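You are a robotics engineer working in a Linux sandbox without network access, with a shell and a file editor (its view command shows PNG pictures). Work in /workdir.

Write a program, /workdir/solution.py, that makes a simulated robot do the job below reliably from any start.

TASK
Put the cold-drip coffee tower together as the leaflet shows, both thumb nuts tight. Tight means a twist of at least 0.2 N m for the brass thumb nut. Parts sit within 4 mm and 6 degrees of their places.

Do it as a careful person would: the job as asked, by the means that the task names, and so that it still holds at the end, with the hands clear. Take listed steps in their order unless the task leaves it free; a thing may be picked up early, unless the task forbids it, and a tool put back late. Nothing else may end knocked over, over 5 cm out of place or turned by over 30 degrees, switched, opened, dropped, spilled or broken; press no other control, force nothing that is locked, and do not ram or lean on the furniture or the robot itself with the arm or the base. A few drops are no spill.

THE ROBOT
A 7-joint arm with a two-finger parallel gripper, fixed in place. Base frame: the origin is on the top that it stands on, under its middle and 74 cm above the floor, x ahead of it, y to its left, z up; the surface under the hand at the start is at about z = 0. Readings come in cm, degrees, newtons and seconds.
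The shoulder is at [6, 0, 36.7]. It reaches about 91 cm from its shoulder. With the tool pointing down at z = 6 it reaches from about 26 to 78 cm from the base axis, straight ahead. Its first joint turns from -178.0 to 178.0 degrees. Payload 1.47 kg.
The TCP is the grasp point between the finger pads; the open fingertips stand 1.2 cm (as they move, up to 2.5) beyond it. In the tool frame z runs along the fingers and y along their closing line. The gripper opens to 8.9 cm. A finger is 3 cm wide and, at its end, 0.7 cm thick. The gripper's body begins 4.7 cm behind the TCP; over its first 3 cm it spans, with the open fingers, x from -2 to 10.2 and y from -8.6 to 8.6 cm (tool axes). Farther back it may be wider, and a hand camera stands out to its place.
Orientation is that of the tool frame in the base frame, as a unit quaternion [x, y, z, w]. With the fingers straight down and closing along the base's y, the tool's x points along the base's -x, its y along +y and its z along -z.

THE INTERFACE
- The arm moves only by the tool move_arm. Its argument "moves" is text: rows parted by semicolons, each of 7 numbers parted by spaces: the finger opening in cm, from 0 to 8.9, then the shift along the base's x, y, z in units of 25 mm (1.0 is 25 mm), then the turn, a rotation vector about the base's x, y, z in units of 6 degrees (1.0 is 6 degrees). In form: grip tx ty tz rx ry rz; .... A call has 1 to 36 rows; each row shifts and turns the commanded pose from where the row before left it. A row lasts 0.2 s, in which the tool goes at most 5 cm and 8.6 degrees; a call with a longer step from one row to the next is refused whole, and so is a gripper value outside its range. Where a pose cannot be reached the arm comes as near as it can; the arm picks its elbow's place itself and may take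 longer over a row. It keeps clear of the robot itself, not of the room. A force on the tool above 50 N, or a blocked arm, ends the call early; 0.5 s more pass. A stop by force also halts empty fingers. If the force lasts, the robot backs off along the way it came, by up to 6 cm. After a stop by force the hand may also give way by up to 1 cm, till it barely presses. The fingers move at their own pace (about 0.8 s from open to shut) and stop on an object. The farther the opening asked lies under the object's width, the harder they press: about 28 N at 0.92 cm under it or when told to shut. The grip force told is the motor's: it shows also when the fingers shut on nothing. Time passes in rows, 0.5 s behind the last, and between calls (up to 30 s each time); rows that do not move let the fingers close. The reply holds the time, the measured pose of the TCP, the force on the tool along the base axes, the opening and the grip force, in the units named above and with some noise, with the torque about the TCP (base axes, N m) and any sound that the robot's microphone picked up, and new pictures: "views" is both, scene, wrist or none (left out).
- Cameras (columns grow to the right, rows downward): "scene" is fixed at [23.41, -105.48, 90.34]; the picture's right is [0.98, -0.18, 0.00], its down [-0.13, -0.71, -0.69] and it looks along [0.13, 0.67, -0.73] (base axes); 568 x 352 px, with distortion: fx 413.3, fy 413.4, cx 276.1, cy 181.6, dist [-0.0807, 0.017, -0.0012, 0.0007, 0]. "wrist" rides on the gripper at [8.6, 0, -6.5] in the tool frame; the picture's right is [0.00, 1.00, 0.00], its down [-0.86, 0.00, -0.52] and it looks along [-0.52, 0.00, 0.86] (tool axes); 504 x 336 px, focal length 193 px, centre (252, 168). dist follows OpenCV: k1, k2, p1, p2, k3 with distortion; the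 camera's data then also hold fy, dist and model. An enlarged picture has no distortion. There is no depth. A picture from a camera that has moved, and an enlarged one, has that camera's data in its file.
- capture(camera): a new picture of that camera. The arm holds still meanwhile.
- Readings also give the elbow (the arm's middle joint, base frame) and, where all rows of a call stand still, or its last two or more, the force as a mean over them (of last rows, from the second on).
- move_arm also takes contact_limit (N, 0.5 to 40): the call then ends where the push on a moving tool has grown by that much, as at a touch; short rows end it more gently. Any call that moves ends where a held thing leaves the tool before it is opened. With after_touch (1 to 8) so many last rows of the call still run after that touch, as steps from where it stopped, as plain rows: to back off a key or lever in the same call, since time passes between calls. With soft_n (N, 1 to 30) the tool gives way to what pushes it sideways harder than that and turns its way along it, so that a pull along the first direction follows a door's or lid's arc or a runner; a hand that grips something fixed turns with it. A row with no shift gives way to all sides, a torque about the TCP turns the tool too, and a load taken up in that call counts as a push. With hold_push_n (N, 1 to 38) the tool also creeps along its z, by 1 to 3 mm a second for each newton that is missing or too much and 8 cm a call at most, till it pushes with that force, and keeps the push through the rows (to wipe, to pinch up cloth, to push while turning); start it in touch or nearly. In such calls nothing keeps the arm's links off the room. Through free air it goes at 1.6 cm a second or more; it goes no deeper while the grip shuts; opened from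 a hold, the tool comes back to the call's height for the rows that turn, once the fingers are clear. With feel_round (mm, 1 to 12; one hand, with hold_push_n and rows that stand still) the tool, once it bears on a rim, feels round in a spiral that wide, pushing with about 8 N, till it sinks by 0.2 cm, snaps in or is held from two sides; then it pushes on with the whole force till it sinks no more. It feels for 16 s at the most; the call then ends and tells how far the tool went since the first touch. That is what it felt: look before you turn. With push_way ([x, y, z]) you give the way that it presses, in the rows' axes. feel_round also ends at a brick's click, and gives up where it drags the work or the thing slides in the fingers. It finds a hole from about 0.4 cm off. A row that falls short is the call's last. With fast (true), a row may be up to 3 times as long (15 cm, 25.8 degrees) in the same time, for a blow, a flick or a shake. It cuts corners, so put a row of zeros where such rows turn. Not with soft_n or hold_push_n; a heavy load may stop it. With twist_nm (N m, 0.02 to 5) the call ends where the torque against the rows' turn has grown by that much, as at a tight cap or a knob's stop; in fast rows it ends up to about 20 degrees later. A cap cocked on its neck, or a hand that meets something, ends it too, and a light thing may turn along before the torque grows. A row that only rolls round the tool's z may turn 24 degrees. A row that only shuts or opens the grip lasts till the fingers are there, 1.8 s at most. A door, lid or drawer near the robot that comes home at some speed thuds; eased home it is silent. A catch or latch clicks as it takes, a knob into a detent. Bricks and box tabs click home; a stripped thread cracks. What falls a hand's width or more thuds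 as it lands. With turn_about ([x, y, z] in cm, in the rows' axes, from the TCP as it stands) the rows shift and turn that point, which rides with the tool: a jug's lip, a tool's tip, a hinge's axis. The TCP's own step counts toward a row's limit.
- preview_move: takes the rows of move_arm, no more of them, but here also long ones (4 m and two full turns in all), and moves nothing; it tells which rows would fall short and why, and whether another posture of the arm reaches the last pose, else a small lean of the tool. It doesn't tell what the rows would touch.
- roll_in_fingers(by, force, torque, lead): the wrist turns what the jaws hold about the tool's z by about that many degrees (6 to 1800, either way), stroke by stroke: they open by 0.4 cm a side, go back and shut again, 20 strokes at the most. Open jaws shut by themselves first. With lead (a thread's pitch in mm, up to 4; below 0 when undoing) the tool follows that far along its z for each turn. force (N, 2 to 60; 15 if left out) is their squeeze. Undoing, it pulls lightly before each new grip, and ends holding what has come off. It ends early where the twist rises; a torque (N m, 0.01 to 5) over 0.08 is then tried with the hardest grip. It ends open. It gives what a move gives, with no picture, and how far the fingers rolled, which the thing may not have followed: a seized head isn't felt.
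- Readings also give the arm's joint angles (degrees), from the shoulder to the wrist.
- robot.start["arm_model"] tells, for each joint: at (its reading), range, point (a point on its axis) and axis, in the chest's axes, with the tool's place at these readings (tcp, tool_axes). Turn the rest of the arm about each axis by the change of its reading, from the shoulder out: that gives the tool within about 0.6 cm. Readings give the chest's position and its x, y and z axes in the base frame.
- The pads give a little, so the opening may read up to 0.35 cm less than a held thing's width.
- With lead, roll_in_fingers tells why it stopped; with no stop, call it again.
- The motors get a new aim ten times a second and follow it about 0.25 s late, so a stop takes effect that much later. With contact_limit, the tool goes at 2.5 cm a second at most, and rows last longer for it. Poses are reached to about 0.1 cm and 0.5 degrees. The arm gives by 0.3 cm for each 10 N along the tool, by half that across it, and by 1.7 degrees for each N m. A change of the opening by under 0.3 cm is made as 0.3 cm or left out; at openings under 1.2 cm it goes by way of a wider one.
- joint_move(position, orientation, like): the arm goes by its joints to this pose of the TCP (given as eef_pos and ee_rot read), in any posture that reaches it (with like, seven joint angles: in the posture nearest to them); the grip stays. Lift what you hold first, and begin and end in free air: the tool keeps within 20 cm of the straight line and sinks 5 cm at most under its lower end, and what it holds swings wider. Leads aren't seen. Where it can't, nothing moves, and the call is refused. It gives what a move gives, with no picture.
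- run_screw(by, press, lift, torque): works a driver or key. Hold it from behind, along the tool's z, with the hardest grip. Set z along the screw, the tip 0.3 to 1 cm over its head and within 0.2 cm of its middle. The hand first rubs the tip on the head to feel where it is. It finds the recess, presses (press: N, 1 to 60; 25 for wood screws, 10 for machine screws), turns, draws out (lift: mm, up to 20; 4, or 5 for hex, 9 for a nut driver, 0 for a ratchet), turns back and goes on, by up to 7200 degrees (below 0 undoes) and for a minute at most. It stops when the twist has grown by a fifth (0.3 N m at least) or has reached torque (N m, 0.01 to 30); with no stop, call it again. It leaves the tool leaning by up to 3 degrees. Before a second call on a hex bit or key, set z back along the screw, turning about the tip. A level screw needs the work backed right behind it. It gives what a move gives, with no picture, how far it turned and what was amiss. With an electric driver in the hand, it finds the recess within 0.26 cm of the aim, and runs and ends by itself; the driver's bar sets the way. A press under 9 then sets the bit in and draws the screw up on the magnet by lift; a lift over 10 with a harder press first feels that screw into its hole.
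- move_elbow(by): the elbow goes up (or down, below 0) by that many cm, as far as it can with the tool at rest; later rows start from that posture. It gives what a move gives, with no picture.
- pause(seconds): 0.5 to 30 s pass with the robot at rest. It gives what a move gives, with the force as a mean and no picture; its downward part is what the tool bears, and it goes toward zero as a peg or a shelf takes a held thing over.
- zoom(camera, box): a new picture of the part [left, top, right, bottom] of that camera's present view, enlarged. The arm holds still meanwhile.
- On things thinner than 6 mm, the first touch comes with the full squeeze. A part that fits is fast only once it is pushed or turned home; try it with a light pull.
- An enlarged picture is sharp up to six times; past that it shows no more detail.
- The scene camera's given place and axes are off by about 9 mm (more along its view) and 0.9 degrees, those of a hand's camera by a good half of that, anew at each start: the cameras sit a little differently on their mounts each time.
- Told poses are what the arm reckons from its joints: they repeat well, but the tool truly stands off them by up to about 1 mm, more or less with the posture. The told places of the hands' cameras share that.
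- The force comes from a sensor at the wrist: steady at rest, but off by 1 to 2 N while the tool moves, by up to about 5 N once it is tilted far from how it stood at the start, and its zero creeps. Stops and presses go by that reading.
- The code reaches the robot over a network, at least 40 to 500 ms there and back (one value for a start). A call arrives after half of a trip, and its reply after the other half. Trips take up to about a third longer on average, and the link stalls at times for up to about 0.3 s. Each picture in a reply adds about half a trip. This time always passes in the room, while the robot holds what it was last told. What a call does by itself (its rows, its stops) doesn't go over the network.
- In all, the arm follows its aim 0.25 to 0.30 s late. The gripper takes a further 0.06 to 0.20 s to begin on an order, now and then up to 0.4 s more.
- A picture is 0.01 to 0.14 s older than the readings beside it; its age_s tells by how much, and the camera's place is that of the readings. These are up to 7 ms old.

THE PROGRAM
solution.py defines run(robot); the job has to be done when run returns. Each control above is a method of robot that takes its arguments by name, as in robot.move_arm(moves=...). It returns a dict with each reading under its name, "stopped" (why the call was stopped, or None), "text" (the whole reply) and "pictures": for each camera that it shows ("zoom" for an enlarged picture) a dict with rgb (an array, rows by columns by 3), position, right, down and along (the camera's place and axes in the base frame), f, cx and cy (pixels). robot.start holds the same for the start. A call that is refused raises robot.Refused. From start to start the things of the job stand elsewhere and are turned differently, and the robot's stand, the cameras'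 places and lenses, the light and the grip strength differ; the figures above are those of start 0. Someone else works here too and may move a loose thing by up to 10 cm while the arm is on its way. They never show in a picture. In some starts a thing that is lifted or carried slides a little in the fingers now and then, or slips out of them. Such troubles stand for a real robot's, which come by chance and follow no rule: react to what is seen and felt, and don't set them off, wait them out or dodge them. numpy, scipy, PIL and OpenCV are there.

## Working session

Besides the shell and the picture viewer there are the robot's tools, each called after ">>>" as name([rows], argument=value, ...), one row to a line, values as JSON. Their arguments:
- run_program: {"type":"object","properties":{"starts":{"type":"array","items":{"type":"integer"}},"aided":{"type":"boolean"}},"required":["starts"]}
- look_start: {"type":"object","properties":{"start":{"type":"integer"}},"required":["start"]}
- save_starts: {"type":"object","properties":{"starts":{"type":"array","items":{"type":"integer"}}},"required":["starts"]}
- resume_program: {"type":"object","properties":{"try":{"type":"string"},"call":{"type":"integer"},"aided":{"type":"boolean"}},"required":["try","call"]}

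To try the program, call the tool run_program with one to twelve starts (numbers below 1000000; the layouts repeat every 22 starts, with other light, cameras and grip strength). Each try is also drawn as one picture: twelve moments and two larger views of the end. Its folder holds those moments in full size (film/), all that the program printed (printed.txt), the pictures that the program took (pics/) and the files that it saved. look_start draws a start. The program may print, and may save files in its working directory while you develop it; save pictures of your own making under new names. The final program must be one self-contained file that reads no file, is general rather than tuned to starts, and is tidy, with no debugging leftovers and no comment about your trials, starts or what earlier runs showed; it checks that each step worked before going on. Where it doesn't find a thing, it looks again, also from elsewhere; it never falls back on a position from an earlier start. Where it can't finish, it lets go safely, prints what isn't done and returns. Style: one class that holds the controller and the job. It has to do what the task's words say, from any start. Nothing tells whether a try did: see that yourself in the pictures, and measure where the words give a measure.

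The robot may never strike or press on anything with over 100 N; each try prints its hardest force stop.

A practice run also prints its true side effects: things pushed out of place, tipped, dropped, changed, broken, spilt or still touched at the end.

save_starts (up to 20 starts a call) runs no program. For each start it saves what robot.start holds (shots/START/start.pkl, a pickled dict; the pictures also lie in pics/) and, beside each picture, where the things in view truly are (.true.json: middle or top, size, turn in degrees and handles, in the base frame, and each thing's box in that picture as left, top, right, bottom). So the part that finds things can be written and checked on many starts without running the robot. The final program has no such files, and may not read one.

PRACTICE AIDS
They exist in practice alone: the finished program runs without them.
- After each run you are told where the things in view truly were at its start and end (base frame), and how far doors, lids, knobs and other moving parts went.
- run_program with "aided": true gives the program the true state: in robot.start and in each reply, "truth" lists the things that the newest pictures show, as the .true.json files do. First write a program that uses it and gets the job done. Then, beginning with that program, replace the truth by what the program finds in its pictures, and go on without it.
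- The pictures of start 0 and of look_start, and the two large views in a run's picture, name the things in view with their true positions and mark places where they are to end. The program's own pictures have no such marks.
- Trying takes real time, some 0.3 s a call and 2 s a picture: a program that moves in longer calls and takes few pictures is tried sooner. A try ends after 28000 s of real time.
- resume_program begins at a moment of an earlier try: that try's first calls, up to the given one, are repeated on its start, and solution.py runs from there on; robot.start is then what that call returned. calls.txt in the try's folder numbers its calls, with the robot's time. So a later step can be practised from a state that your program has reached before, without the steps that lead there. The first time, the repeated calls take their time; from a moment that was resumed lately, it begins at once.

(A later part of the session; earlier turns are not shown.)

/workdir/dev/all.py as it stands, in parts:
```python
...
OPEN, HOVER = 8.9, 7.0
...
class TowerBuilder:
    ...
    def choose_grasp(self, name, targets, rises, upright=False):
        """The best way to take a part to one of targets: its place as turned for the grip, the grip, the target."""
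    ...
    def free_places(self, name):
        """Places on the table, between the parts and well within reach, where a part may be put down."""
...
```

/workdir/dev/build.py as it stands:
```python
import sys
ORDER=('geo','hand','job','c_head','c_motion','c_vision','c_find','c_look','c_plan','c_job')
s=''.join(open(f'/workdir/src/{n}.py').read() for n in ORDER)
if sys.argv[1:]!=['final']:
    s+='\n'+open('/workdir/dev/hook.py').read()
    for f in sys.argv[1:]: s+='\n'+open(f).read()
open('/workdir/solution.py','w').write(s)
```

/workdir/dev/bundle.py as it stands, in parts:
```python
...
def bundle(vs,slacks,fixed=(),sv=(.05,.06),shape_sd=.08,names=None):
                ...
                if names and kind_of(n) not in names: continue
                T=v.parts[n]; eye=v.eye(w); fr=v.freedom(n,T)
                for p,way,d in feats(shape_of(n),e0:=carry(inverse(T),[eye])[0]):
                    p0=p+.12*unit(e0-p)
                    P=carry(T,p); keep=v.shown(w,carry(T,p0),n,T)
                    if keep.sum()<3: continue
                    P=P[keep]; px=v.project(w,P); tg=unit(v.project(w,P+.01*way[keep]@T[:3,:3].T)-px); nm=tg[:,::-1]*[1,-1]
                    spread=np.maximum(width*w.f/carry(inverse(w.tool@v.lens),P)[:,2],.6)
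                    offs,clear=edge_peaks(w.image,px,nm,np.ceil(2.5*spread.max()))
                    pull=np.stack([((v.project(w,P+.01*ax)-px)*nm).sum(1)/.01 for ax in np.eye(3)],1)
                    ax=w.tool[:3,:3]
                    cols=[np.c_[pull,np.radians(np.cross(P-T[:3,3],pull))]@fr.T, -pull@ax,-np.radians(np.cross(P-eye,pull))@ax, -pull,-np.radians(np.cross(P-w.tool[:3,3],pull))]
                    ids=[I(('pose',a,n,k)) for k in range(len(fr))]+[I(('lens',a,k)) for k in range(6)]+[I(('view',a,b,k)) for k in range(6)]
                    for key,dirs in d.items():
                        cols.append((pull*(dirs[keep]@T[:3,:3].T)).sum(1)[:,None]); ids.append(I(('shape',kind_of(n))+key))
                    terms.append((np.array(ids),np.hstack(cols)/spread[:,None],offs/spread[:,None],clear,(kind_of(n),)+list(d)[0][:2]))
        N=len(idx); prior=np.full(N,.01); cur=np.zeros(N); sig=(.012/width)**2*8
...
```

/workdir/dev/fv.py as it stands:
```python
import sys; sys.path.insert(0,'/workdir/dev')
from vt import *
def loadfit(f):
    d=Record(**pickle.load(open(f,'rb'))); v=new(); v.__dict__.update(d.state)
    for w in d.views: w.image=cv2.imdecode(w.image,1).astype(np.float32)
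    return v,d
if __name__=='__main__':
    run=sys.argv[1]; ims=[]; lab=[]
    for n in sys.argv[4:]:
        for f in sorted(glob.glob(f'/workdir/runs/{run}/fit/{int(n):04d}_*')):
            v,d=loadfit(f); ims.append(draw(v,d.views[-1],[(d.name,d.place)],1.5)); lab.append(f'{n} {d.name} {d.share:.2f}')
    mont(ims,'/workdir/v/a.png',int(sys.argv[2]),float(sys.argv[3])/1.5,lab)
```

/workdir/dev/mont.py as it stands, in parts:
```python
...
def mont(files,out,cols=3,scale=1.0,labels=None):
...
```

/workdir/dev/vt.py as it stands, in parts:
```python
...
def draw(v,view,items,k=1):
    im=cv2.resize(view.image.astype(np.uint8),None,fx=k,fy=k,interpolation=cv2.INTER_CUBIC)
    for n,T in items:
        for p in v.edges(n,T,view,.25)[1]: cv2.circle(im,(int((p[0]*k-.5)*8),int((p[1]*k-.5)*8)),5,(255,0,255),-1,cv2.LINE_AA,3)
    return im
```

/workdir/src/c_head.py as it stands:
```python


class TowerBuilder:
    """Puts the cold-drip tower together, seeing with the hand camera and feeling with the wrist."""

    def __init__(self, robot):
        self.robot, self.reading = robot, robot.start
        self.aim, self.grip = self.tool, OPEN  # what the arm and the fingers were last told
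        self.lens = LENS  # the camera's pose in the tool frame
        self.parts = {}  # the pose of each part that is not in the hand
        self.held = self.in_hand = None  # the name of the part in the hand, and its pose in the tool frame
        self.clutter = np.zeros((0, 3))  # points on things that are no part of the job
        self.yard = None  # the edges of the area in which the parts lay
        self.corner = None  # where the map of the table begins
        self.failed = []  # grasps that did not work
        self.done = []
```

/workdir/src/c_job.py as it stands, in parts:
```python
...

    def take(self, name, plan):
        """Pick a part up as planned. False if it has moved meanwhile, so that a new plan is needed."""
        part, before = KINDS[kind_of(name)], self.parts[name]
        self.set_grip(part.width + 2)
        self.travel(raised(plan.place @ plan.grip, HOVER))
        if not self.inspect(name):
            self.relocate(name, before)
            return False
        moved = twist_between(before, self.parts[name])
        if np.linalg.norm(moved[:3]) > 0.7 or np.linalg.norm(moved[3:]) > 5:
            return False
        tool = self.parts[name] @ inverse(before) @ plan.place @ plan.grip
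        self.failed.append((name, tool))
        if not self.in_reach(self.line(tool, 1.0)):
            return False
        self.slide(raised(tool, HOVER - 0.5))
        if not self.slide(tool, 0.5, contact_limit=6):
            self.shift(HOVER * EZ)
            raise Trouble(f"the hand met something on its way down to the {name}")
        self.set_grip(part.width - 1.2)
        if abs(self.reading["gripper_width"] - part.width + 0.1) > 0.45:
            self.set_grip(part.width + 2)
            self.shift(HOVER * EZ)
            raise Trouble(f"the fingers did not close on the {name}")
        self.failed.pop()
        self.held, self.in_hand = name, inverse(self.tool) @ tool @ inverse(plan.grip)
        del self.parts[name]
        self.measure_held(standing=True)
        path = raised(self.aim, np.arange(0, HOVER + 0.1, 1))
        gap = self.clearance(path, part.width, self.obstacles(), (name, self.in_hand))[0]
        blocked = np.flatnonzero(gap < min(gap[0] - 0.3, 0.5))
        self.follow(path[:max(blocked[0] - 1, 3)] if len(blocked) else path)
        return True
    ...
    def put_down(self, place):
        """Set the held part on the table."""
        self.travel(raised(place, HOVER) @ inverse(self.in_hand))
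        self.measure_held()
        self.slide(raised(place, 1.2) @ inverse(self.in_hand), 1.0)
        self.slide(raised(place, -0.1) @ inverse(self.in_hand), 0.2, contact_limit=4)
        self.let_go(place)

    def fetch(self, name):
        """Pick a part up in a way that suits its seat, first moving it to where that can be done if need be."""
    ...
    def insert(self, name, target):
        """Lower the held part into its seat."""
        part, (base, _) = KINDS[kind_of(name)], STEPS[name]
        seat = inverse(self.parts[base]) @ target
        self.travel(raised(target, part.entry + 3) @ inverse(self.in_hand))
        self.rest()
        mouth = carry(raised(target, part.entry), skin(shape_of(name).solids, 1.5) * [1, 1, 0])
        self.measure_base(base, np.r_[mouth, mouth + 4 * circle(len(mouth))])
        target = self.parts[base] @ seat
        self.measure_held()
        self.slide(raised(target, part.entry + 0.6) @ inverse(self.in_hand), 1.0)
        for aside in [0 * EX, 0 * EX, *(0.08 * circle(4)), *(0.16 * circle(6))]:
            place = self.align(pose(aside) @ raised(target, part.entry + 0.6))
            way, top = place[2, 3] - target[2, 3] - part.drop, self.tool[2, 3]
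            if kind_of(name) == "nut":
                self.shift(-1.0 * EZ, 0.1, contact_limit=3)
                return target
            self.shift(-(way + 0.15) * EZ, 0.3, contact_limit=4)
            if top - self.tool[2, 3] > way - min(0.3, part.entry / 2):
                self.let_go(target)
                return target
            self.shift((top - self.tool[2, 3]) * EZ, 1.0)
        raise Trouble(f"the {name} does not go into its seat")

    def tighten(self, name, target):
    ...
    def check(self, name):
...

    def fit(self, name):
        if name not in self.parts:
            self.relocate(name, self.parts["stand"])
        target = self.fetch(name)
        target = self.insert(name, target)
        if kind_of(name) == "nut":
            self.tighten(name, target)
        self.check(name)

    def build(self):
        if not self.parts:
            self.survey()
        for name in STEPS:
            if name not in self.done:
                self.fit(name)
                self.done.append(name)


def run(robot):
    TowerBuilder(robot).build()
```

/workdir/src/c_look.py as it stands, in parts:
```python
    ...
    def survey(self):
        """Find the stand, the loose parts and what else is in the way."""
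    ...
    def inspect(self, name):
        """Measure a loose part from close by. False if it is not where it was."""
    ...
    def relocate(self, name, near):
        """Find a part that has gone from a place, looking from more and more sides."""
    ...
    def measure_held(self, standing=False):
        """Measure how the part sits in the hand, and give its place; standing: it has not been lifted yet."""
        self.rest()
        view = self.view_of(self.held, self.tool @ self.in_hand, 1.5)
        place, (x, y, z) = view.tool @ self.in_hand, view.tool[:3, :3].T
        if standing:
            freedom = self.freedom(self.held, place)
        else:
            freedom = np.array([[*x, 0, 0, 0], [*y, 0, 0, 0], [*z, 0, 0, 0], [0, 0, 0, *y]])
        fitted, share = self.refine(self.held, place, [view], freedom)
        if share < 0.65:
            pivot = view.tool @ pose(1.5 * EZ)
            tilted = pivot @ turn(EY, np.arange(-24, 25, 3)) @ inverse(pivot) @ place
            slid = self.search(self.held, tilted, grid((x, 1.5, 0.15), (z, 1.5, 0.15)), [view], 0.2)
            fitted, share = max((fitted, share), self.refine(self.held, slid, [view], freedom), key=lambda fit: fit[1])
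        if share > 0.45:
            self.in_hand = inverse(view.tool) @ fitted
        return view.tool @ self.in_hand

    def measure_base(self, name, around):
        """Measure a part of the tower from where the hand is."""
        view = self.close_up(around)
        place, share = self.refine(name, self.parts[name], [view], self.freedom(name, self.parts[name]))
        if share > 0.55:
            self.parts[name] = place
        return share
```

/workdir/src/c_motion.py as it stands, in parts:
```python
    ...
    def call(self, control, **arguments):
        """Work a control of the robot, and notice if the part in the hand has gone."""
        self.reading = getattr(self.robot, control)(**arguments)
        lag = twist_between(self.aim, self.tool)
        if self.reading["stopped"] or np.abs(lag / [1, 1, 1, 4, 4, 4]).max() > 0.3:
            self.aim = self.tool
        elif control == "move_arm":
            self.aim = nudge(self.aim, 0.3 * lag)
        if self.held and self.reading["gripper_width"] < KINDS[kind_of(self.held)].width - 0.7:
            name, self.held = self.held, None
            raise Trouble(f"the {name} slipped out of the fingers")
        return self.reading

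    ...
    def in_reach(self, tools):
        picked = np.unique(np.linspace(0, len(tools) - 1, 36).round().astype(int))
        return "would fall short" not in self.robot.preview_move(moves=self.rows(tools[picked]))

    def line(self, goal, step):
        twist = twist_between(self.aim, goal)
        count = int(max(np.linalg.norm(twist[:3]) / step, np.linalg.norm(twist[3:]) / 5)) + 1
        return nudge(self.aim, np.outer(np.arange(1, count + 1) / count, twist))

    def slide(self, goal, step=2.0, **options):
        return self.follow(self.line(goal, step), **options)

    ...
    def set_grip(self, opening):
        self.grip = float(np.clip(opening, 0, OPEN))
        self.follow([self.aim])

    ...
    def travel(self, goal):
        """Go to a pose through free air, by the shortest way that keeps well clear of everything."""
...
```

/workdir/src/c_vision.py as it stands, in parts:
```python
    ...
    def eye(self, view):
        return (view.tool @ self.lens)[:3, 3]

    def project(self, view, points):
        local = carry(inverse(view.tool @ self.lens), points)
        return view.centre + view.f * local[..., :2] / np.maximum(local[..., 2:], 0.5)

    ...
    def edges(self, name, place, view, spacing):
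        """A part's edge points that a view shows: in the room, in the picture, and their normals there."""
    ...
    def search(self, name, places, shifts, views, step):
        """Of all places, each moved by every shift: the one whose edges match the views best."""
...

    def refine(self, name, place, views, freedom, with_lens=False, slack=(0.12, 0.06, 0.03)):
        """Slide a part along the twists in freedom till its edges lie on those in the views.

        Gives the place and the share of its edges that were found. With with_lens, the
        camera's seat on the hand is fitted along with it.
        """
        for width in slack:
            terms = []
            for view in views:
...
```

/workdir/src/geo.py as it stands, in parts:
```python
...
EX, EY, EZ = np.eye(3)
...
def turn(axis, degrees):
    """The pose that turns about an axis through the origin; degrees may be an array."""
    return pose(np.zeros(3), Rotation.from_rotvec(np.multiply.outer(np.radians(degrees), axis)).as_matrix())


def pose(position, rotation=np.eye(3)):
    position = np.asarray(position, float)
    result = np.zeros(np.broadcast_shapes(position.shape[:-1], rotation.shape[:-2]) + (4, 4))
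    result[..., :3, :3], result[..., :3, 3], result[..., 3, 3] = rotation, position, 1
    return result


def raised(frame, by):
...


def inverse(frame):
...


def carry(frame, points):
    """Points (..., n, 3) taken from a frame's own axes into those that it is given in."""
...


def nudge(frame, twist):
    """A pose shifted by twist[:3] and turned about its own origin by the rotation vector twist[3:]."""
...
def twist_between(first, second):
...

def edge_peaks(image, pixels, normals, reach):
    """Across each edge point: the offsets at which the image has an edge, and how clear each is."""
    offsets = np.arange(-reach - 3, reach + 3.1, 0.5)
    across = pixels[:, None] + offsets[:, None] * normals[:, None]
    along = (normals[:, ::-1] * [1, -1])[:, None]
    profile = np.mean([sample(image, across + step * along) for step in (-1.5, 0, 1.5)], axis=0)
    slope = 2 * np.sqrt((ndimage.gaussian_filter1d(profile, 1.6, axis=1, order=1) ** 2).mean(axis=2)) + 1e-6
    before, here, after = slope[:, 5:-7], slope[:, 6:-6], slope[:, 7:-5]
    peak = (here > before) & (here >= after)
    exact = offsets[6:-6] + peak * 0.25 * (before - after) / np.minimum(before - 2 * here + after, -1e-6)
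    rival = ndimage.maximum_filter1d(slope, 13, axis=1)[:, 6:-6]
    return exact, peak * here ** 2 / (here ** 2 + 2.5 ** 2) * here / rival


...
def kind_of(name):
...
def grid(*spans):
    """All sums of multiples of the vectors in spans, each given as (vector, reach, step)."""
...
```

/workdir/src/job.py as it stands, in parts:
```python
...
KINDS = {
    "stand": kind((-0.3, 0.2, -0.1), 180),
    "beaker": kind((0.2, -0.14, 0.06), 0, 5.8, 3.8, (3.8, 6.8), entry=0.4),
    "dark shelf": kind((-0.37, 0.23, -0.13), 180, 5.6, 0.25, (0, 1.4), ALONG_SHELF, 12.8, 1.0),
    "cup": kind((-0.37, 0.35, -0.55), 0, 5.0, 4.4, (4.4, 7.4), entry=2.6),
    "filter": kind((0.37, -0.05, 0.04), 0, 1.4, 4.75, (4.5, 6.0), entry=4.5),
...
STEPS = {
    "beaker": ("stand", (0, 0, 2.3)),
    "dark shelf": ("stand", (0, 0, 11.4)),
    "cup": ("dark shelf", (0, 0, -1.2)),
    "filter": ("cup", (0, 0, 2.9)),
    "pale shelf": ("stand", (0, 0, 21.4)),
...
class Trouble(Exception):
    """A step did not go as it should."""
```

View /workdir/v/a.png

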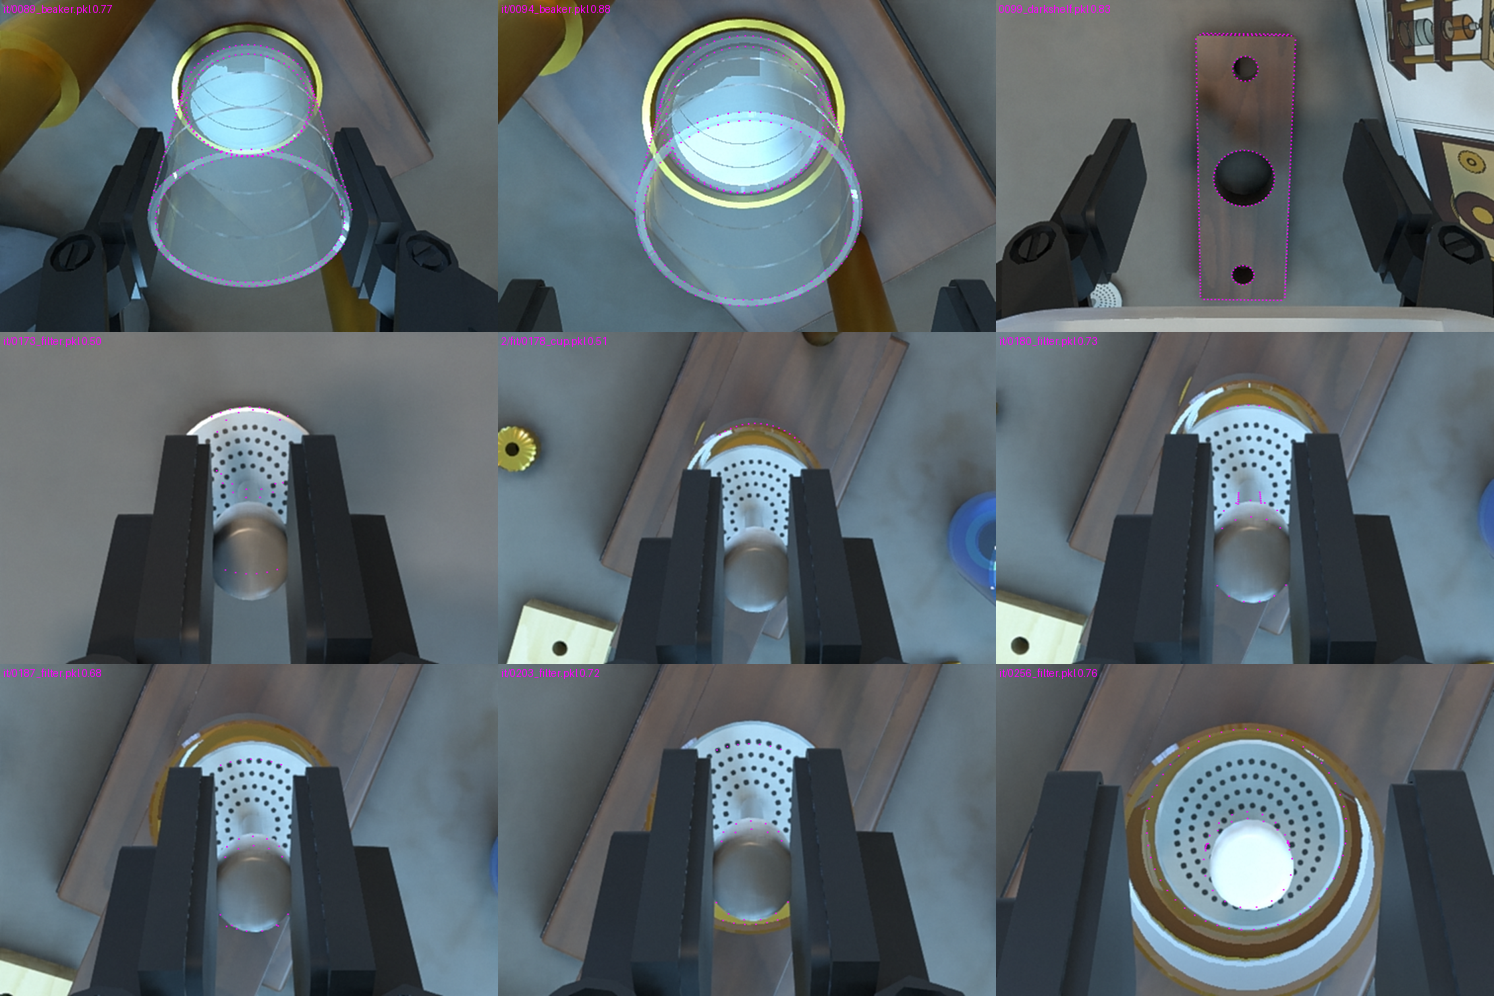

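```bash
cd /workdir && python3 - <<'E'
s=open('src/geo.py').read()
s=s.replace('''def edge_peaks(image, pixels, normals, reach):
    """Across each edge point: the offsets at which the image has an edge, and how clear each is."""''','''def edge_peaks(image, pixels, normals, reach, length):
    """Across each edge point: the offsets at which the image has an edge of that length, and how clear each is."""''')
s=s.replace("for step in (-1.5, 0, 1.5)], axis=0)","for step in np.linspace(-0.5, 0.5, 5) * length], axis=0)")
open('src/geo.py','w').write(s)

s=open('src/c_vision.py').read()
a=s.index('    def refine(')
s=s[:a]+'''    def refine(self, name, start, views, freedom, with_lens=False, slack=(0.12, 0.06, 0.03), hold=0.0):
        """Slide a part along the twists in freedom till its edges lie on those in the views.

        Gives the place and the share of its edges that were found. With with_lens, the camera's seat
        on the hand is fitted along with it. hold: so many edge points' worth of pull back to the start.
        """
        place, gone = start, np.zeros(len(freedom) + 6 * with_lens)
        levers = np.r_[np.linalg.norm(freedom * [1, 1, 1, 0.03, 0.03, 0.03], axis=1), np.zeros(6 * with_lens)]
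        for width in slack:
            terms = []
            for view in views:
                points, pixels, normals = self.edges(name, place, view, 0.2)
                if len(points) < 8:
                    continue
                scale = view.f / carry(inverse(view.tool @ self.lens), points)[:, 2]
                spread = np.maximum(width * scale, 0.6)
                offsets, clear = edge_peaks(view.image, pixels, normals, np.ceil(2.5 * spread.max()),
                                            max(3, 0.22 * np.median(scale)))
                pull = np.stack([((self.project(view, points + 0.01 * axis) - pixels) * normals).sum(axis=1) / 0.01
                                 for axis in np.eye(3)], axis=1)
                slopes = np.c_[pull, np.radians(np.cross(points - place[:3, 3], pull))] @ freedom.T
                if with_lens:
                    axes = view.tool[:3, :3]
                    slopes = np.c_[slopes, -pull @ axes, -np.radians(np.cross(points - self.eye(view), pull)) @ axes]
                terms.append((slopes / spread[:, None], offsets / spread[:, None], clear))
            if not terms:
                return place, 0.0
            change, stiffness = 0 * gone, hold * (levers / width) ** 2
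            for _ in range(8):
                normal, push, found = np.diag(0.05 + stiffness), -stiffness * gone, []
                for slopes, offsets, clear in terms:
                    votes = clear * np.exp(-0.5 * (offsets - (slopes @ change)[:, None]) ** 2)
                    mass = votes.sum(axis=1)
                    weight = mass / (mass + 0.15)
                    normal = normal + slopes.T @ (slopes * weight[:, None])
                    push = push + slopes.T @ (weight * (votes * offsets).sum(axis=1) / (mass + 1e-9))
                    found.append(votes.max(axis=1))
                change = np.linalg.solve(normal, push)
            place, gone = nudge(place, change[:len(freedom)] @ freedom), gone + change
            if with_lens:
                self.lens = nudge(self.lens, change[len(freedom):])
        found = np.concatenate(found)
        return place, float(np.minimum(2 * found, 1).sum() / (len(found) + 5))
'''
open('src/c_vision.py','w').write(s)

s=open('src/c_look.py').read()
a=s.index('        if standing:'); b=s.index('    def measure_base(')
s=s[:a]+'''        if standing:
            fitted, share = self.refine(self.held, place, [view], self.freedom(self.held, place), hold=1)
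        else:
            pads = view.tool @ pose(1.5 * EZ)
            rocking = np.r_[np.radians(np.cross(y, (place - pads)[:3, 3])), y]
            freedom = np.array([[*x, 0, 0, 0], [*y, 0, 0, 0], [*z, 0, 0, 0], rocking])
            fitted, share = self.refine(self.held, place, [view], freedom, hold=1)
            if share < 0.7:
                rocked = pads @ turn(EY, np.arange(-24, 25, 3)) @ inverse(pads) @ place
                slid = self.search(self.held, rocked, grid((x, 1.5, 0.15), (z, 1.5, 0.15)), [view], 0.15)
                slid, better = self.refine(self.held, slid, [view], freedom, hold=1)
                if better > share + 0.15:
                    fitted, share = slid, better
        if share > 0.45:
            self.in_hand = inverse(view.tool) @ fitted
        return view.tool @ self.in_hand

'''+s[b:]
s=s.replace("self.freedom(name, self.parts[name]))\n        if share > 0.55:\n            self.parts[name] = place\n        return share\n","self.freedom(name, self.parts[name]), hold=5)\n        if share > 0.55:\n            self.parts[name] = place\n        return share\n")
open('src/c_look.py','w').write(s)

s=open('src/job.py').read()
s=s.replace('(0, 0, 2.3))','(0, 0, 2.4))').replace('(0, 0, 2.9))','(0, 0, 3.0))')
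open('src/job.py','w').write(s)

s=open('src/c_motion.py').read()
s=s.replace('''            name, self.held = self.held, None
''','''            name, self.held, self.lost = self.held, None, self.tool @ self.in_hand
''')
open('src/c_motion.py','w').write(s)
s=open('src/c_head.py').read()
s=s.replace("        self.failed = []","        self.lost = None  # where a part that is missing was last\n        self.failed = []")
open('src/c_head.py','w').write(s)

s=open('src/c_job.py').read()
a=s.index('    def take('); b=s.index('        self.set_grip(part.width - 1.2)')
s=s[:a]+'''    def take(self, name, plan):
        """Pick a part up as planned. False if it has moved meanwhile, so that a new plan is needed."""
        part, before = KINDS[kind_of(name)], self.parts[name]
        self.set_grip(part.width + 2)
        self.travel(raised(plan.place @ plan.grip, HOVER))
        if not self.inspect(name):
            self.relocate(name, before)
            return False
        moved = twist_between(before, self.parts[name])
        if np.linalg.norm(moved[:3]) > 0.7 or np.linalg.norm(moved[3:]) > 5:
            return False
        seen = self.parts[name]
        tool = seen @ inverse(before) @ plan.place @ plan.grip
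        if not self.in_reach(self.line(tool, 1.0)):
            self.failed.append((name, tool))
            return False
        self.slide(raised(tool, HOVER - 0.5))
        arrived = self.slide(tool, 0.5, contact_limit=5)
        stayed = self.inspect(name) and np.linalg.norm((self.parts[name] - seen)[:3, 3]) < 0.3
        if not (arrived and stayed):
            self.failed += [(name, tool)] * stayed
            self.slide(raised(tool, HOVER))
            return False
        self.failed.append((name, tool))
'''+s[b:]
s=s.replace("way - min(0.3, part.entry / 2)","way - np.clip(part.entry / 2, 0.3, 0.7)")
a=s.index('    def fit('); b=s.index('def run(')
s=s[:a]+'''    def fit(self, name):
        """Put one part in its place, trying again after each mishap."""
        for _ in range(4):
            try:
                if self.held:
                    self.put_down(self.choose_grasp(name, self.free_places(name), (0, HOVER)).target)
                if name not in self.parts:
                    self.set_grip(OPEN)
                    self.relocate(name, self.parts["stand"] if self.lost is None else self.lost)
                target = self.insert(name, self.fetch(name))
                if kind_of(name) == "nut":
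                    self.tighten(name, target)
                self.check(name)
                return
            except Trouble as trouble:
                print(trouble)
        raise Trouble(f"the {name} could not be fitted")

    def build(self):
        if not self.parts:
            self.survey()
        for name in STEPS:
            if name not in self.done:
                self.fit(name)
                self.done.append(name)


'''+s[b:]
open('src/c_job.py','w').write(s)
E
sed -i 's/edge_peaks(w.image,px,nm,np.ceil(2.5\*spread.max()))/edge_peaks(w.image,px,nm,np.ceil(2.5*spread.max()),4)/' dev/bundle.py
cat > dev/t_held.py <<'E'
import sys; sys.path.insert(0,'/workdir/dev')
from fv import *
run,a,b=sys.argv[1],int(sys.argv[2]),int(sys.argv[3]); ih=None
for f in sorted(glob.glob(f'/workdir/runs/{run}/fit/*')):
    n=int(f.split('/')[-1][:4])
    if not a<=n<=b: continue
    v,d=loadfit(f); w=d.views[0]
    if v.held!=d.name: continue
    first=ih is None
    if not first: v.in_hand=ih
    v.rest=lambda:0; v.view_of=lambda *a:w; r0=v.refine; log=[]
    v.refine=lambda *a,**k:(r:=r0(*a,**k),log.append(round(r[1],2)))[0]
    v.measure_held(first); ih=v.in_hand
    if first: ref=ih
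    print(n,log,np.round(twist_between(ref,ih),2))
E
python3 dev/t_held.py 015_start2 170 255; python3 dev/t_find.py 0 10 12 | cut -c1-400
```

```text
173 [0.7] [0. 0. 0. 0. 0. 0.]
180 [0.88] [ 0.01  0.02  0.    0.   -0.09  0.  ]
183 [0.85] [ 0.01  0.01 -0.   -0.   -0.15 -0.  ]
187 [0.77] [-0.03  0.02 -0.02 -0.   -0.58 -0.  ]
190 [0.87] [-0.04  0.03 -0.03  0.   -0.67 -0.  ]
193 [0.81] [-0.04  0.03 -0.03 -0.   -0.73 -0.  ]
196 [0.84] [-0.04  0.03 -0.03 -0.   -0.78 -0.  ]
200 [0.87] [-0.02  0.05 -0.03 -0.   -0.68 -0.  ]
203 [0.88] [-0.02  0.06 -0.04 -0.   -0.64 -0.  ]
207 [0.87] [ 0.05  0.02 -0.01 -0.   -0.21 -0.  ]
210 [0.85] [ 0.06  0.03 -0.02 -0.   -0.08  0.  ]
213 [0.88] [ 0.07  0.02 -0.03  0.   -0.05 -0.  ]
217 [0.9] [ 0.11  0.03 -0.02  0.    0.25 -0.  ]
220 [0.89] [ 0.12  0.03 -0.03  0.    0.31 -0.  ]
223 [0.89] [ 0.13  0.03 -0.04  0.    0.32 -0.  ]
226 [0.87] [ 0.13  0.03 -0.04  0.    0.35 -0.  ]
229 [0.89] [ 0.14  0.03 -0.05  0.    0.32 -0.  ]
232 [0.88] [ 0.14  0.03 -0.05  0.    0.32 -0.  ]
236 [0.76] [ 0.12  0.1  -0.05  0.   -0.02 -0.  ]
239 [0.61, 0.63] [-0.01  0.13 -0.1   0.   -1.09 -0.  ]
242 [0.76] [ 0.01  0.13 -0.08  0.   -1.01 -0.  ]
245 [0.73] [-0.05  0.13 -0.1   0.   -1.63 -0.  ]
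248 [0.72] [-0.01  0.14 -0.07  0.   -1.37 -0.  ]
251 [0.62, 0.69] [ 0.04  0.15 -0.05  0.   -0.98  0.  ]
0 [ 5.0000e-02 -1.0000e-02  0.0000e+00  0.0000e+00  0.0000e+00  1.7955e+02] 1.2911796569824219
  beaker 0.09 3  dark shelf 0.03 5  cup 0.13 6  filter 0.05 7  pale shelf 0.03 8  nut 1 0.04 9  nut 2 0.09 9  tank 0.07 10  lid 0.04 11  holder 0.06 12  valve 0.25 16
[0.14 0.98 0.13] [0.17 0.98 0.12] [-0.24301863  0.16870689 -0.27208853] 0.755994650457792
265 19
10 [ 0.02 -0.08  0.    0.    0.   -0.15] 1.4091172218322754
  beaker 0.03 4  dark shelf 0.11 6  cup 0.12 7  filter 0.09 8  pale shelf 0.08 9  nut 1 0.06 10  nut 2 0.16 10  tank 0.09 11  lid 0.13 12  holder -1 14  valve 0.16 21
[ 0.79 -0.6   0.12] [ 0.78 -0.61  0.12] [-0.213696    0.12106776 -0.38349915] 0.7035684859249399
332 25
12 [ 0.14 -0.01  0.    0.    0.    0.73] 1.8704938888549805
  beaker 0.07 4  dark shelf 0.11 6  cup 0.03 7  filter 0.05 8  pale shelf 0.04 10  nut 1 0.09 10  nut 2 0.11 11  tank 0.03 12  lid 0.01 12  holder -1 14  valve 0.25 17
[ 0.92 -0.38  0.12] [ 0.93 -0.34  0.12] [ 0.06630945  0.15558577 -0.37745714] 0.9013743766376461
455 20
```

```bash
cd /workdir && python3 dev/build.py && cat > dev/sum.sh <<'E'
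#!/bin/bash
# sum.sh RUN [from-pattern]: the log without routine lines
for d in /workdir/runs/$1*; do echo "## $(basename $d)"; sed -n "/${2:-.}/,\$p" $d/log.txt | grep -v "measure_held q0.[6-9]. \[-\?0.0. -\?0.0. -\?0.0. -\?0.00 -\?0.[0-4]" | grep -v "inspect .* True q0.[6-9]. \[-\?0.[01]. -\?0.[01]. " | grep -v "^  File\|^    \|Traceback\|^$" | sed -e 's/ -\?0\.00/ 0/g; s/^\[\([0-9]*\) [0-9]*s\]/\1/; s/move_arm stopped in //' | cut -c1-${W:-150}; done
E
chmod +x dev/sum.sh
```

```text
(no output)
```

>>> run_program(starts=[2,6], aided=true)

```text
start 2: the program ran to its end; ended at 994 s after 542 calls; force stops 0; side effects: drip valve is still touched; picture: runs/016_start2/film.png
truly, at the start (base frame, cm): coffee tower stand middle [24.4, -37.9, 12.1], turned 87.0 degrees; clear beaker middle [36.2, -53.9, 3.4], turned -82.0 degrees; dark shelf middle [24.9, -60.3, 0.7], turned -85.0 degrees; amber grounds cup middle [37.3, -67.0, 3.7], turned 143.0 degrees; coffee filter middle [27.3, -79.0, 3.0], turned 153.0 degrees; pale shelf middle [31.0, -16.1, 0.7], turned 93.0 degrees; blue water tank middle [9.5, -38.0, 4.6], turned -91.0 degrees; wooden tank lid middle [40.8, -4.1, 1.0], turned 76.0 degrees; brass drip valve middle [11.5, -27.5, 0.7], turned 125.0 degrees; brass thumb nut middle [37.9, -33.4, 0.8], turned -13.0 degrees; brass thumb nut middle [35.8, 5.1, 0.8], turned -21.0 degrees; wooden valve holder middle [39.5, -12.0, 2.0], turned 95.0 degrees
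truly, at the end (base frame, cm): coffee tower stand middle [24.4, -37.9, 12.1], turned 86.0 degrees; clear beaker middle [24.4, -37.9, 5.8], turned -80.0 degrees; dark shelf middle [24.4, -38.0, 12.1], turned -94.0 degrees; amber grounds cup middle [24.4, -38.0, 13.9], turned 97.0 degrees; pale shelf middle [24.4, -37.9, 22.1], turned 86.0 degrees; blue water tank middle [24.5, -37.9, 24.8], turned -76.0 degrees; wooden tank lid middle [24.4, -37.9, 29.7], turned 78.0 degrees; brass drip valve middle [23.7, -37.8, 36.3], turned -102.0 degrees; brass thumb nut middle [23.9, -44.7, 23.6], turned -123.0 degrees
the valve does not go into its seat

start 6: the program ran to its end; ended at 333 s after 222 calls; force stops 0; side effects: drip low is still touched; picture: runs/016_start6/film.png
truly, at the start (base frame, cm): coffee tower stand middle [39.2, -6.0, 12.1], turned 135.0 degrees; clear beaker middle [55.1, -13.4, 3.4], turned -49.0 degrees; dark shelf middle [55.0, -33.2, 0.7], turned -54.0 degrees; amber grounds cup middle [66.0, -22.1, 3.7], turned -108.0 degrees; coffee filter middle [63.7, -6.8, 3.0], turned 19.0 degrees; pale shelf middle [25.9, 12.7, 0.7], turned 105.0 degrees; blue water tank middle [27.6, 32.2, 4.6], turned -47.0 degrees; wooden tank lid middle [16.0, 25.6, 1.0], turned -17.0 degrees; brass drip valve middle [25.6, -15.3, 0.7], turned 10.0 degrees; brass thumb nut middle [53.4, -0.3, 0.8], turned 18.0 degrees; brass thumb nut middle [36.9, 16.7, 0.8], turned -26.0 degrees; wooden valve holder middle [32.9, 23.0, 2.0], turned 140.0 degrees; tall bamboo post middle [-1.4, 37.5, 9.4], turned 140.0 degrees; red strainer middle [7.4, 44.2, 2.5], turned 135.0 degrees
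truly, at the end (base frame, cm): coffee tower stand middle [39.2, -6.0, 12.1], turned 135.0 degrees; clear beaker middle [39.2, -6.1, 5.8], turned -47.0 degrees; dark shelf middle [39.4, -6.1, 25.6], turned -44.0 degrees; amber grounds cup middle [66.0, -22.1, 3.7], turned -108.0 degrees; coffee filter middle [63.7, -6.8, 3.0], turned 19.0 degrees; pale shelf middle [25.9, 12.7, 0.7], turned 105.0 degrees; blue water tank middle [27.6, 32.2, 4.6], turned -47.0 degrees; wooden tank lid middle [16.0, 25.6, 1.0], turned -17.0 degrees; brass drip valve middle [25.6, -15.3, 0.7], turned 10.0 degrees; brass thumb nut middle [53.4, -0.3, 0.8], turned 18.0 degrees; brass thumb nut middle [36.9, 16.7, 0.8], turned -26.0 degrees; wooden valve holder middle [32.9, 23.0, 2.0], turned 140.0 degrees
the dark shelf does not go into its seat
```

```bash
cd /workdir && W=330 dev/sum.sh 016_start6 "== pale"
```

```text
## 016_start6
```

```bash
cd /workdir && dev/sum.sh 016_start6 "== dark" | head -30;  W=420 dev/sum.sh 016_start2 "== pale" | head -90
```

```text
## 016_start6
96 ===== dark shelf t 153.4
96 choose_grasp dark shelf cost 3.3 3s pick [63 -35 3 -6 -19 -18] put [38 -14 14 -10 -17 -31] grip [4.3 0.0 2.8]
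109 measure_held q0.95 [-0.04 0.02 -0.01 0.01 0 -0.03] w5.6
114 measure_base stand q0.74 [0.00 0.01 0 0 0 0.97]
119 align [0.05 -0.05 -0.03 0.18 -0.18 0.10] j [-3 -25 -8 155 -25 35 53]
120   stopped: row 13: touch [42.54, -9.12, 24.17]
123 align [0.04 -0.05 -0.03 0.17 -0.20 0.09] j [-3 -25 -7 155 -25 35 53]
124   stopped: row 13: touch [42.55, -9.13, 24.16]
127 align [-0.02 -0.04 0 0.21 -0.16 0.09] j [-3 -25 -7 155 -25 35 53]
128   stopped: row 14: touch [42.51, -9.13, 24.17]
146 align [-0.05 0.05 -0.03 0.16 -0.19 0.07] j [-4 -25 -6 155 -24 35 53]
147   stopped: row 14: touch [42.51, -8.99, 24.14]
156 align [-0.05 -0.04 -0.04 0.10 -0.28 0.09] j [-4 -25 -6 156 -24 35 52]
157   stopped: row 16: touch [42.4, -9.17, 23.41]
160 measure_held q0.85 [0.05 -0.02 -0.34 0 -3.01 0] w5.6
163 measure_held q0.90 [0.03 0.02 -0.10 0 -1.04 0] w5.6
166 align [0.01 0.02 -0.01 0.07 0.18 0.04] j [-7 -26 -3 158 -29 32 57]
167   stopped: row 14: touch [42.38, -9.09, 23.93]
179 align [-0.04 0.01 -0.03 0.11 0.17 0.04] j [-7 -26 -2 158 -29 32 57]
180   stopped: row 13: touch [42.52, -8.96, 24.05]
186 align [0.03 -0.02 0.04 0.11 0.16 0.04] j [-7 -26 -2 158 -29 32 57]
187   stopped: row 13: touch [42.54, -8.84, 24.04]
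196 align [-0.05 0.02 -0.02 0.07 0.11 0.05] j [-8 -27 -2 158 -28 32 57]
197   stopped: row 14: touch [42.36, -8.88, 24.06]
203 align [0.05 0.02 0.05 0.03 0.07 0.04] j [-8 -27 -2 158 -28 32 57]
204   stopped: row 15: touch [42.29, -9.06, 23.56]
207 measure_held q0.88 [0.05 0 -0.19 0 -1.67 0] w5.6
210 align [-0.01 0 0.05 -0.03 -0.28 0] j [-10 -28 0 160 -31 29 59]
211   stopped: row 19: touch [42.3, -9.07, 22.56]
## 016_start2
205 ===== pale shelf t 275.3
205 choose_grasp pale shelf cost 0.6 0s pick [31 -37 2 -0 0 -50] put [45 -66 24 -0 0 -27] grip [2.6 0.0 2.4]
218 measure_held q0.98 [-0.11 -0.02 0 0 0 -0.07] w5.6
223 measure_base stand q0.84 [-0.00 -0.01 0 0 0 -0.04]
234 align [-0.01 0.04 0.02 -0.30 -0.20 0.19] j [-32 -1 -34 128 -1 53 28]
235   stopped: row 12: touch [24.27, -40.71, 23.8]
237 let_go pale shelf at [0.03 0 0.02 -0.18 -0.33 0.08]
239 check pale shelf  q0.97 [0.05 -0.03 0.04 0 0 0.12]
239 ===== nut 1 t 316.5
239 choose_grasp nut 1 cost 7.2 0s pick [46 -46 3 -0 0 -2] put [48 -68 26 -0 0 -1] grip [0.0 0.0 2.8]
239 choose_grasp nut 1 cost 0.8 1s pick [46 -46 3 -10 -3 -74] put [43 -39 3 -1 -10 -6] grip [-0.2 0.0 3.1]
257 measure_held q0.90 [0.00 0 0.01 0 0.63 0] w2.63
259   stopped: row 7: touch [39.3, -27.39, 3.02]
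261 let_go nut 1 at [0.03 -0.02 0 0.21 -0.02 -0.12]
261 choose_grasp nut 1 cost 4.3 0s pick [43 -39 3 -0 0 -18] put [48 -68 26 -0 0 -1] grip [0.0 0.0 2.8]
279 measure_base stand q0.87 [0.01 0 0 0 0 -0.21]
287 align [-0.01 0.01 0 0.23 -0.24 0.17] j [-56 6 -12 119 1 55 -0]
289    roll_in_fingers {'time': 443.4, 'eef_pos': [24.0, -44.71, 26.18], 'contact_force': [0.1, -0.3, 0.2], 'mean force': [0.17, -0.34, 0.06], 'moment': [0.05, 0.03, -0.01], 'gripper_width': 4.09, 'gripper_force': 0.1, 'fingers rolled': 1050.0, 'strokes': 7}
290    roll_in_fingers {'time': 505.0, 'eef_pos': [23.98, -44.76, 25.73], 'contact_force': [0.1, -0.4, 0.1], 'mean force': [0.1, -0.49, 0.14], 'moment': [0.06, 0.02, -0.01], 'gripper_width': 4.09, 'gripper_force': 0.0, 'fingers rolled': 910.0, 'strokes': 6}
291   stopped: roll_in_fingers the twist at the wrist rose to the torque asked for [23.98, -44.7, 25.42]
291    roll_in_fingers {'time': 549.4, 'eef_pos': [23.98, -44.7, 25.42], 'contact_force': [0.1, -0.6, 0.0], 'mean force': [0.18, -0.52, 0.18], 'moment': [0.09, 0.04, -0.01], 'gripper_width': 4.03, 'gripper_force': 0.1, 'fingers rolled': 362.0, 'strokes': 5}
295 check nut 1  q0.90 [-0.01 0.01 -0.06 0 0 0]
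295 ===== nut 2 t 553.0
295 choose_grasp nut 2 cost 4.5 0s pick [30 10 3 -0 0 -22] put [36 -59 26 -0 -0 1] grip [0.0 0.0 2.8]
313 measure_base stand q0.86 [0.00 0 0 0 0 -0.27]
315 measure_held q0.85 [-0.02 0.01 -0.01 0 -0.62 0] w2.63
333 align [-0.05 0 -0.07 -0.16 -0.10 0.09] j [-28 -20 -29 143 -12 54 8]
335    roll_in_fingers {'time': 660.5, 'eef_pos': [24.85, -31.14, 26.24], 'contact_force': [-0.1, -0.6, -0.1], 'mean force': [-0.09, -0.49, -0.09], 'moment': [0.09, -0.01, -0.01], 'gripper_width': 4.03, 'gripper_force': 0.0, 'fingers rolled': 1060.0, 'strokes': 7}
336    roll_in_fingers {'time': 721.3, 'eef_pos': [24.79, -31.13, 25.93], 'contact_force': [-0.3, -0.6, -0.1], 'mean force': [-0.21, -0.64, -0.19], 'moment': [0.1, -0.03, -0.01], 'gripper_width': 3.95, 'gripper_force': 0.0, 'fingers rolled': 900.0, 'strokes': 6}
337   stopped: roll_in_fingers the twist at the wrist rose to the torque asked for [24.82, -31.14, 25.83]
337    roll_in_fingers {'time': 766.0, 'eef_pos': [24.82, -31.14, 25.83], 'contact_force': [-0.1, -0.5, 0.2], 'mean force': [-0.04, -0.64, 0.09], 'moment': [0.08, -0.01, -0.02], 'gripper_width': 3.95, 'gripper_force': 0.0, 'fingers rolled': 362.0, 'strokes': 5}
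341 check nut 2  q0.89 [-0.06 0.05 -0.17 0 0 0]
341 ===== tank t 769.6
341 choose_grasp tank cost 0.0 0s pick [38 -85 8 -0 -0 1] put [42 -64 28 -0 0 -5] grip [0.0 0.0 8.1]
359 measure_base pale shelf q0.91 [0.03 0 0 0 0 -0.44]
373 align [-0.01 0.05 0.02 -0.12 0.14 0.36] j [-33 -10 -29 128 -5 60 10]
376 let_go tank at [-0.01 0.11 0.02 0.01 0.12 0.34]
378 check tank  q0.86 [0.01 0.09 -0.03 0 0 0]
378 ===== lid t 810.8
378 choose_grasp lid cost 2.9 2s pick [35 -7 3 -0 0 -65] put [42 -64 32 -0 0 -6] grip [0.0 0.0 2.9]
396 measure_base tank q0.70 [-0.00 -0.01 0 0 0 0]
404 align [-0.04 0 0.07 -0.07 -0.22 -0.05] j [-32 -11 -30 127 -6 62 11]
405   stopped: row 6: touch [24.47, -37.99, 31.6]
407 let_go lid at [-0.04 0.03 0.04 0.02 -0.17 -0.06]
409 check lid  q0.92 [-0.01 -0.03 0.02 0 0 0]
409 ===== valve t 852.0
409 choose_grasp valve cost 3.6 4s pick [27 -71 3 -0 -0 -76] put [43 -63 32 -55 63 41] grip [-1.6 -0.0 8.3]
414 inspect valve True q0.82 [0.21 -0.26 0 0.31 -0.34 2.52]
422 measure_held q0.85 [0.01 0.05 0 -0.06 -0.22 0.49] w2.16
428 measure_base lid q0.00 [0.00 0 0 0 0 0]
430 measure_held q0.77 [0.67 0.01 -0.90 0 3.14 0] w2.16
442 align [0.04 -0.01 0 -0.12 -0.45 0.25] j [-37 51 -13 60 -41 144 -48]
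443   stopped: row 6: touch [25.34, -38.28, 38.84]
455 align [0.00 0 -0.01 -0.17 -0.05 -0.19] j [-37 52 -13 59 -41 145 -49]
456   stopped: row 7: touch [25.35, -38.27, 38.81]
459 align [-0.04 0.02 -0.03 -0.20 -0.14 -0.19] j [-37 52 -13 59 -41 145 -49]
460   stopped: row 7: touch [25.32, -38.32, 38.82]
466 align [0.03 0.01 0.02 -0.25 -0.29 -0.22] j [-37 51 -13 59 -41 145 -49]
467   stopped: row 7: touch [25.33, -38.18, 38.82]
473 align [0.04 -0.05 -0.02 -0.31 -0.44 -0.21] j [-37 51 -14 60 -41 144 -49]
474   stopped: row 7: touch [25.2, -38.31, 38.82]
477 align [-0.02 0.02 -0.08 -0.32 -0.48 -0.21] j [-37 51 -14 60 -41 144 -49]
478   stopped: row 7: touch [25.13, -38.23, 38.81]
493 align [-0.01 -0.03 0.03 0.09 -0.26 0.31] j [-36 52 -14 59 -42 145 -50]
494   stopped: row 7: touch [25.41, -38.35, 38.79]
500 align [0.03 0 0.05 0.07 -0.30 0.29] j [-36 51 -14 60 -42 144 -50]
501   stopped: row 7: touch [25.33, -38.13, 38.8]
519 align [0.00 0.08 -0.04 0.04 -0.36 0.30] j [-36 51 -14 61 -41 144 -49]
520   stopped: row 7: touch [25.1, -38.06, 38.79]
526 align [-0.01 -0.02 -0.01 0.04 -0.41 0.30] j [-36 51 -14 61 -41 144 -50]
527   stopped: row 7: touch [25.05, -38.27, 38.79]
533 align [-0.05 -0.02 0.05 0 -0.47 0.29] j [-36 51 -15 60 -42 144 -50]
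534   stopped: row 7: touch [25.06, -38.42, 38.77]
540 align [0.03 -0.01 -0.07 -0.04 0.15 -0.19] j [-36 53 -15 58 -42 145 -51]
541   stopped: row 7: touch [25.41, -38.45, 38.77]
542 TROUBLE the valve does not go into its seat
KeyError: 'valve'
542 END ['beaker', 'dark shelf', 'cup', 'filter', 'pale shelf', 'nut 1', 'nut 2', 'tank', 'lid'] t 994.2
```

View /workdir/runs/016_start2/film.png

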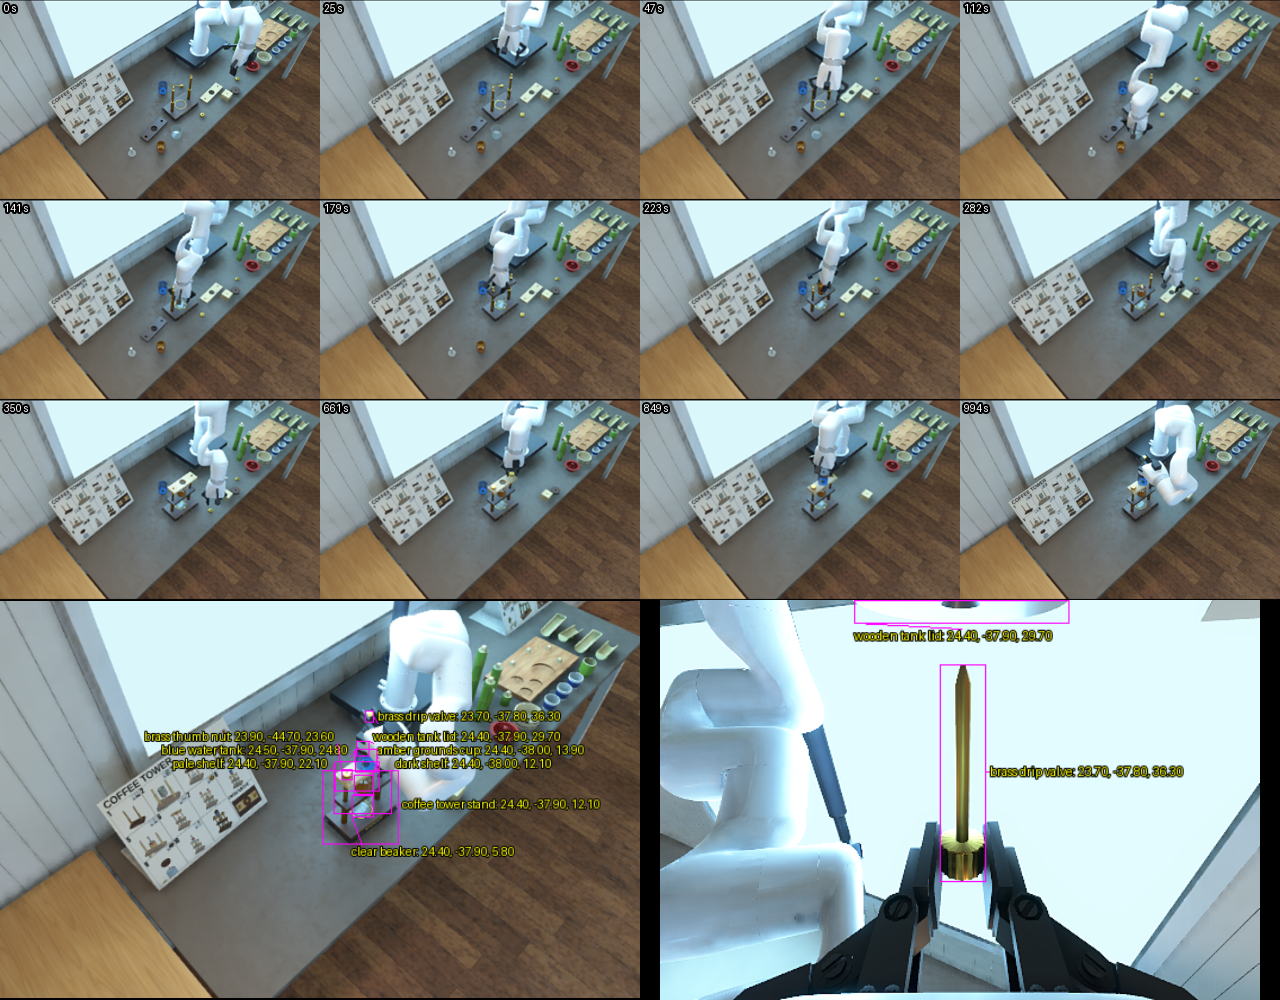

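```bash
cd /workdir && rm -f v/a.png; python3 - <<'E'
import sys; sys.path.insert(0,'/workdir/dev')
from fv import *
ims=[];lab=[]
for run,ns in (('016_start6',(114,)),('016_start2',(414,419,422,430,433,279,287,295))):
    for f in [f for f in sorted(glob.glob(f'runs/{run}/fit/*')) if int(f.split('/')[-1][:4]) in ns]:
        v,d=loadfit(f); ims.append(draw(v,d.views[-1],[(d.name,d.place)],1.5)); lab.append(f'{f[-18:]} {d.share:.2f}')
        if d.name=='valve': print(f[-14:],[(t['centre'],t['yaw'],t['tilt']) for t in d.truth if 'drip valve' in t['name']],np.round(carry(d.place,[[0,0,4.35]]),2),np.round(carry(d.start,[[0,0,4.35]]),2),round(np.degrees(np.arccos(d.place[2,2])),1))
mont(ims,'v/a.png',3,.66,lab)
E
grep -h roll_in runs/016_start2/raw.txt | head -3 | sed 's/.*joint angles/../' | cut -c1-900 | tail -n 2; grep -A12 "^29[01] " runs/016_start2/raw.txt | grep -v "^[0-9]\|^eef\|^ee_\|^contact\|^gripper\|^joint\|^elbow\|^chest" | cut -c1-300 | head
```

```text
0414_valve.pkl [([11.5, -27.5, 0.7], 125.0, 83)] [[ 11.51 -27.53   0.69]] [[ 11.48 -27.53   0.65]] 82.9
0419_valve.pkl [([11.5, -27.5, 0.7], 125.0, 83)] [[ 11.47 -27.54   0.73]] [[ 11.51 -27.43   0.69]] 82.4
0422_valve.pkl [([11.5, -27.5, 0.7], 125.0, 83)] [[ 11.52 -27.57   0.71]] [[ 11.54 -27.57   0.7 ]] 82.7
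0430_valve.pkl [([24.6, -38.0, 38.0], -102.0, 1)] [[ 25.26 -38.36  37.37]] [[ 25.25 -38.35  37.4 ]] 3.2
0433_valve.pkl [([23.8, -37.7, 36.2], -102.0, 3)] [[ 24.53 -38.04  35.55]] [[ 24.51 -38.04  35.56]] 0.2
..': [-23.7, 10.6, -46.4, 119.7, 10.0, 54.0, 154.3]} time: 505.0
..': [-35.9, 8.9, -33.3, 120.3, 6.4, 53.0, 8.4], 'stopped': 'the twist at the wrist rose to the torque asked for'} time: 549.4
mean force: [0.1, -0.49, 0.14]
moment: [0.06, 0.02, -0.01]
fingers rolled: 910.0
--
mean force: [0.18, -0.52, 0.18]
moment: [0.09, 0.04, -0.01]
fingers rolled: 362.0
```

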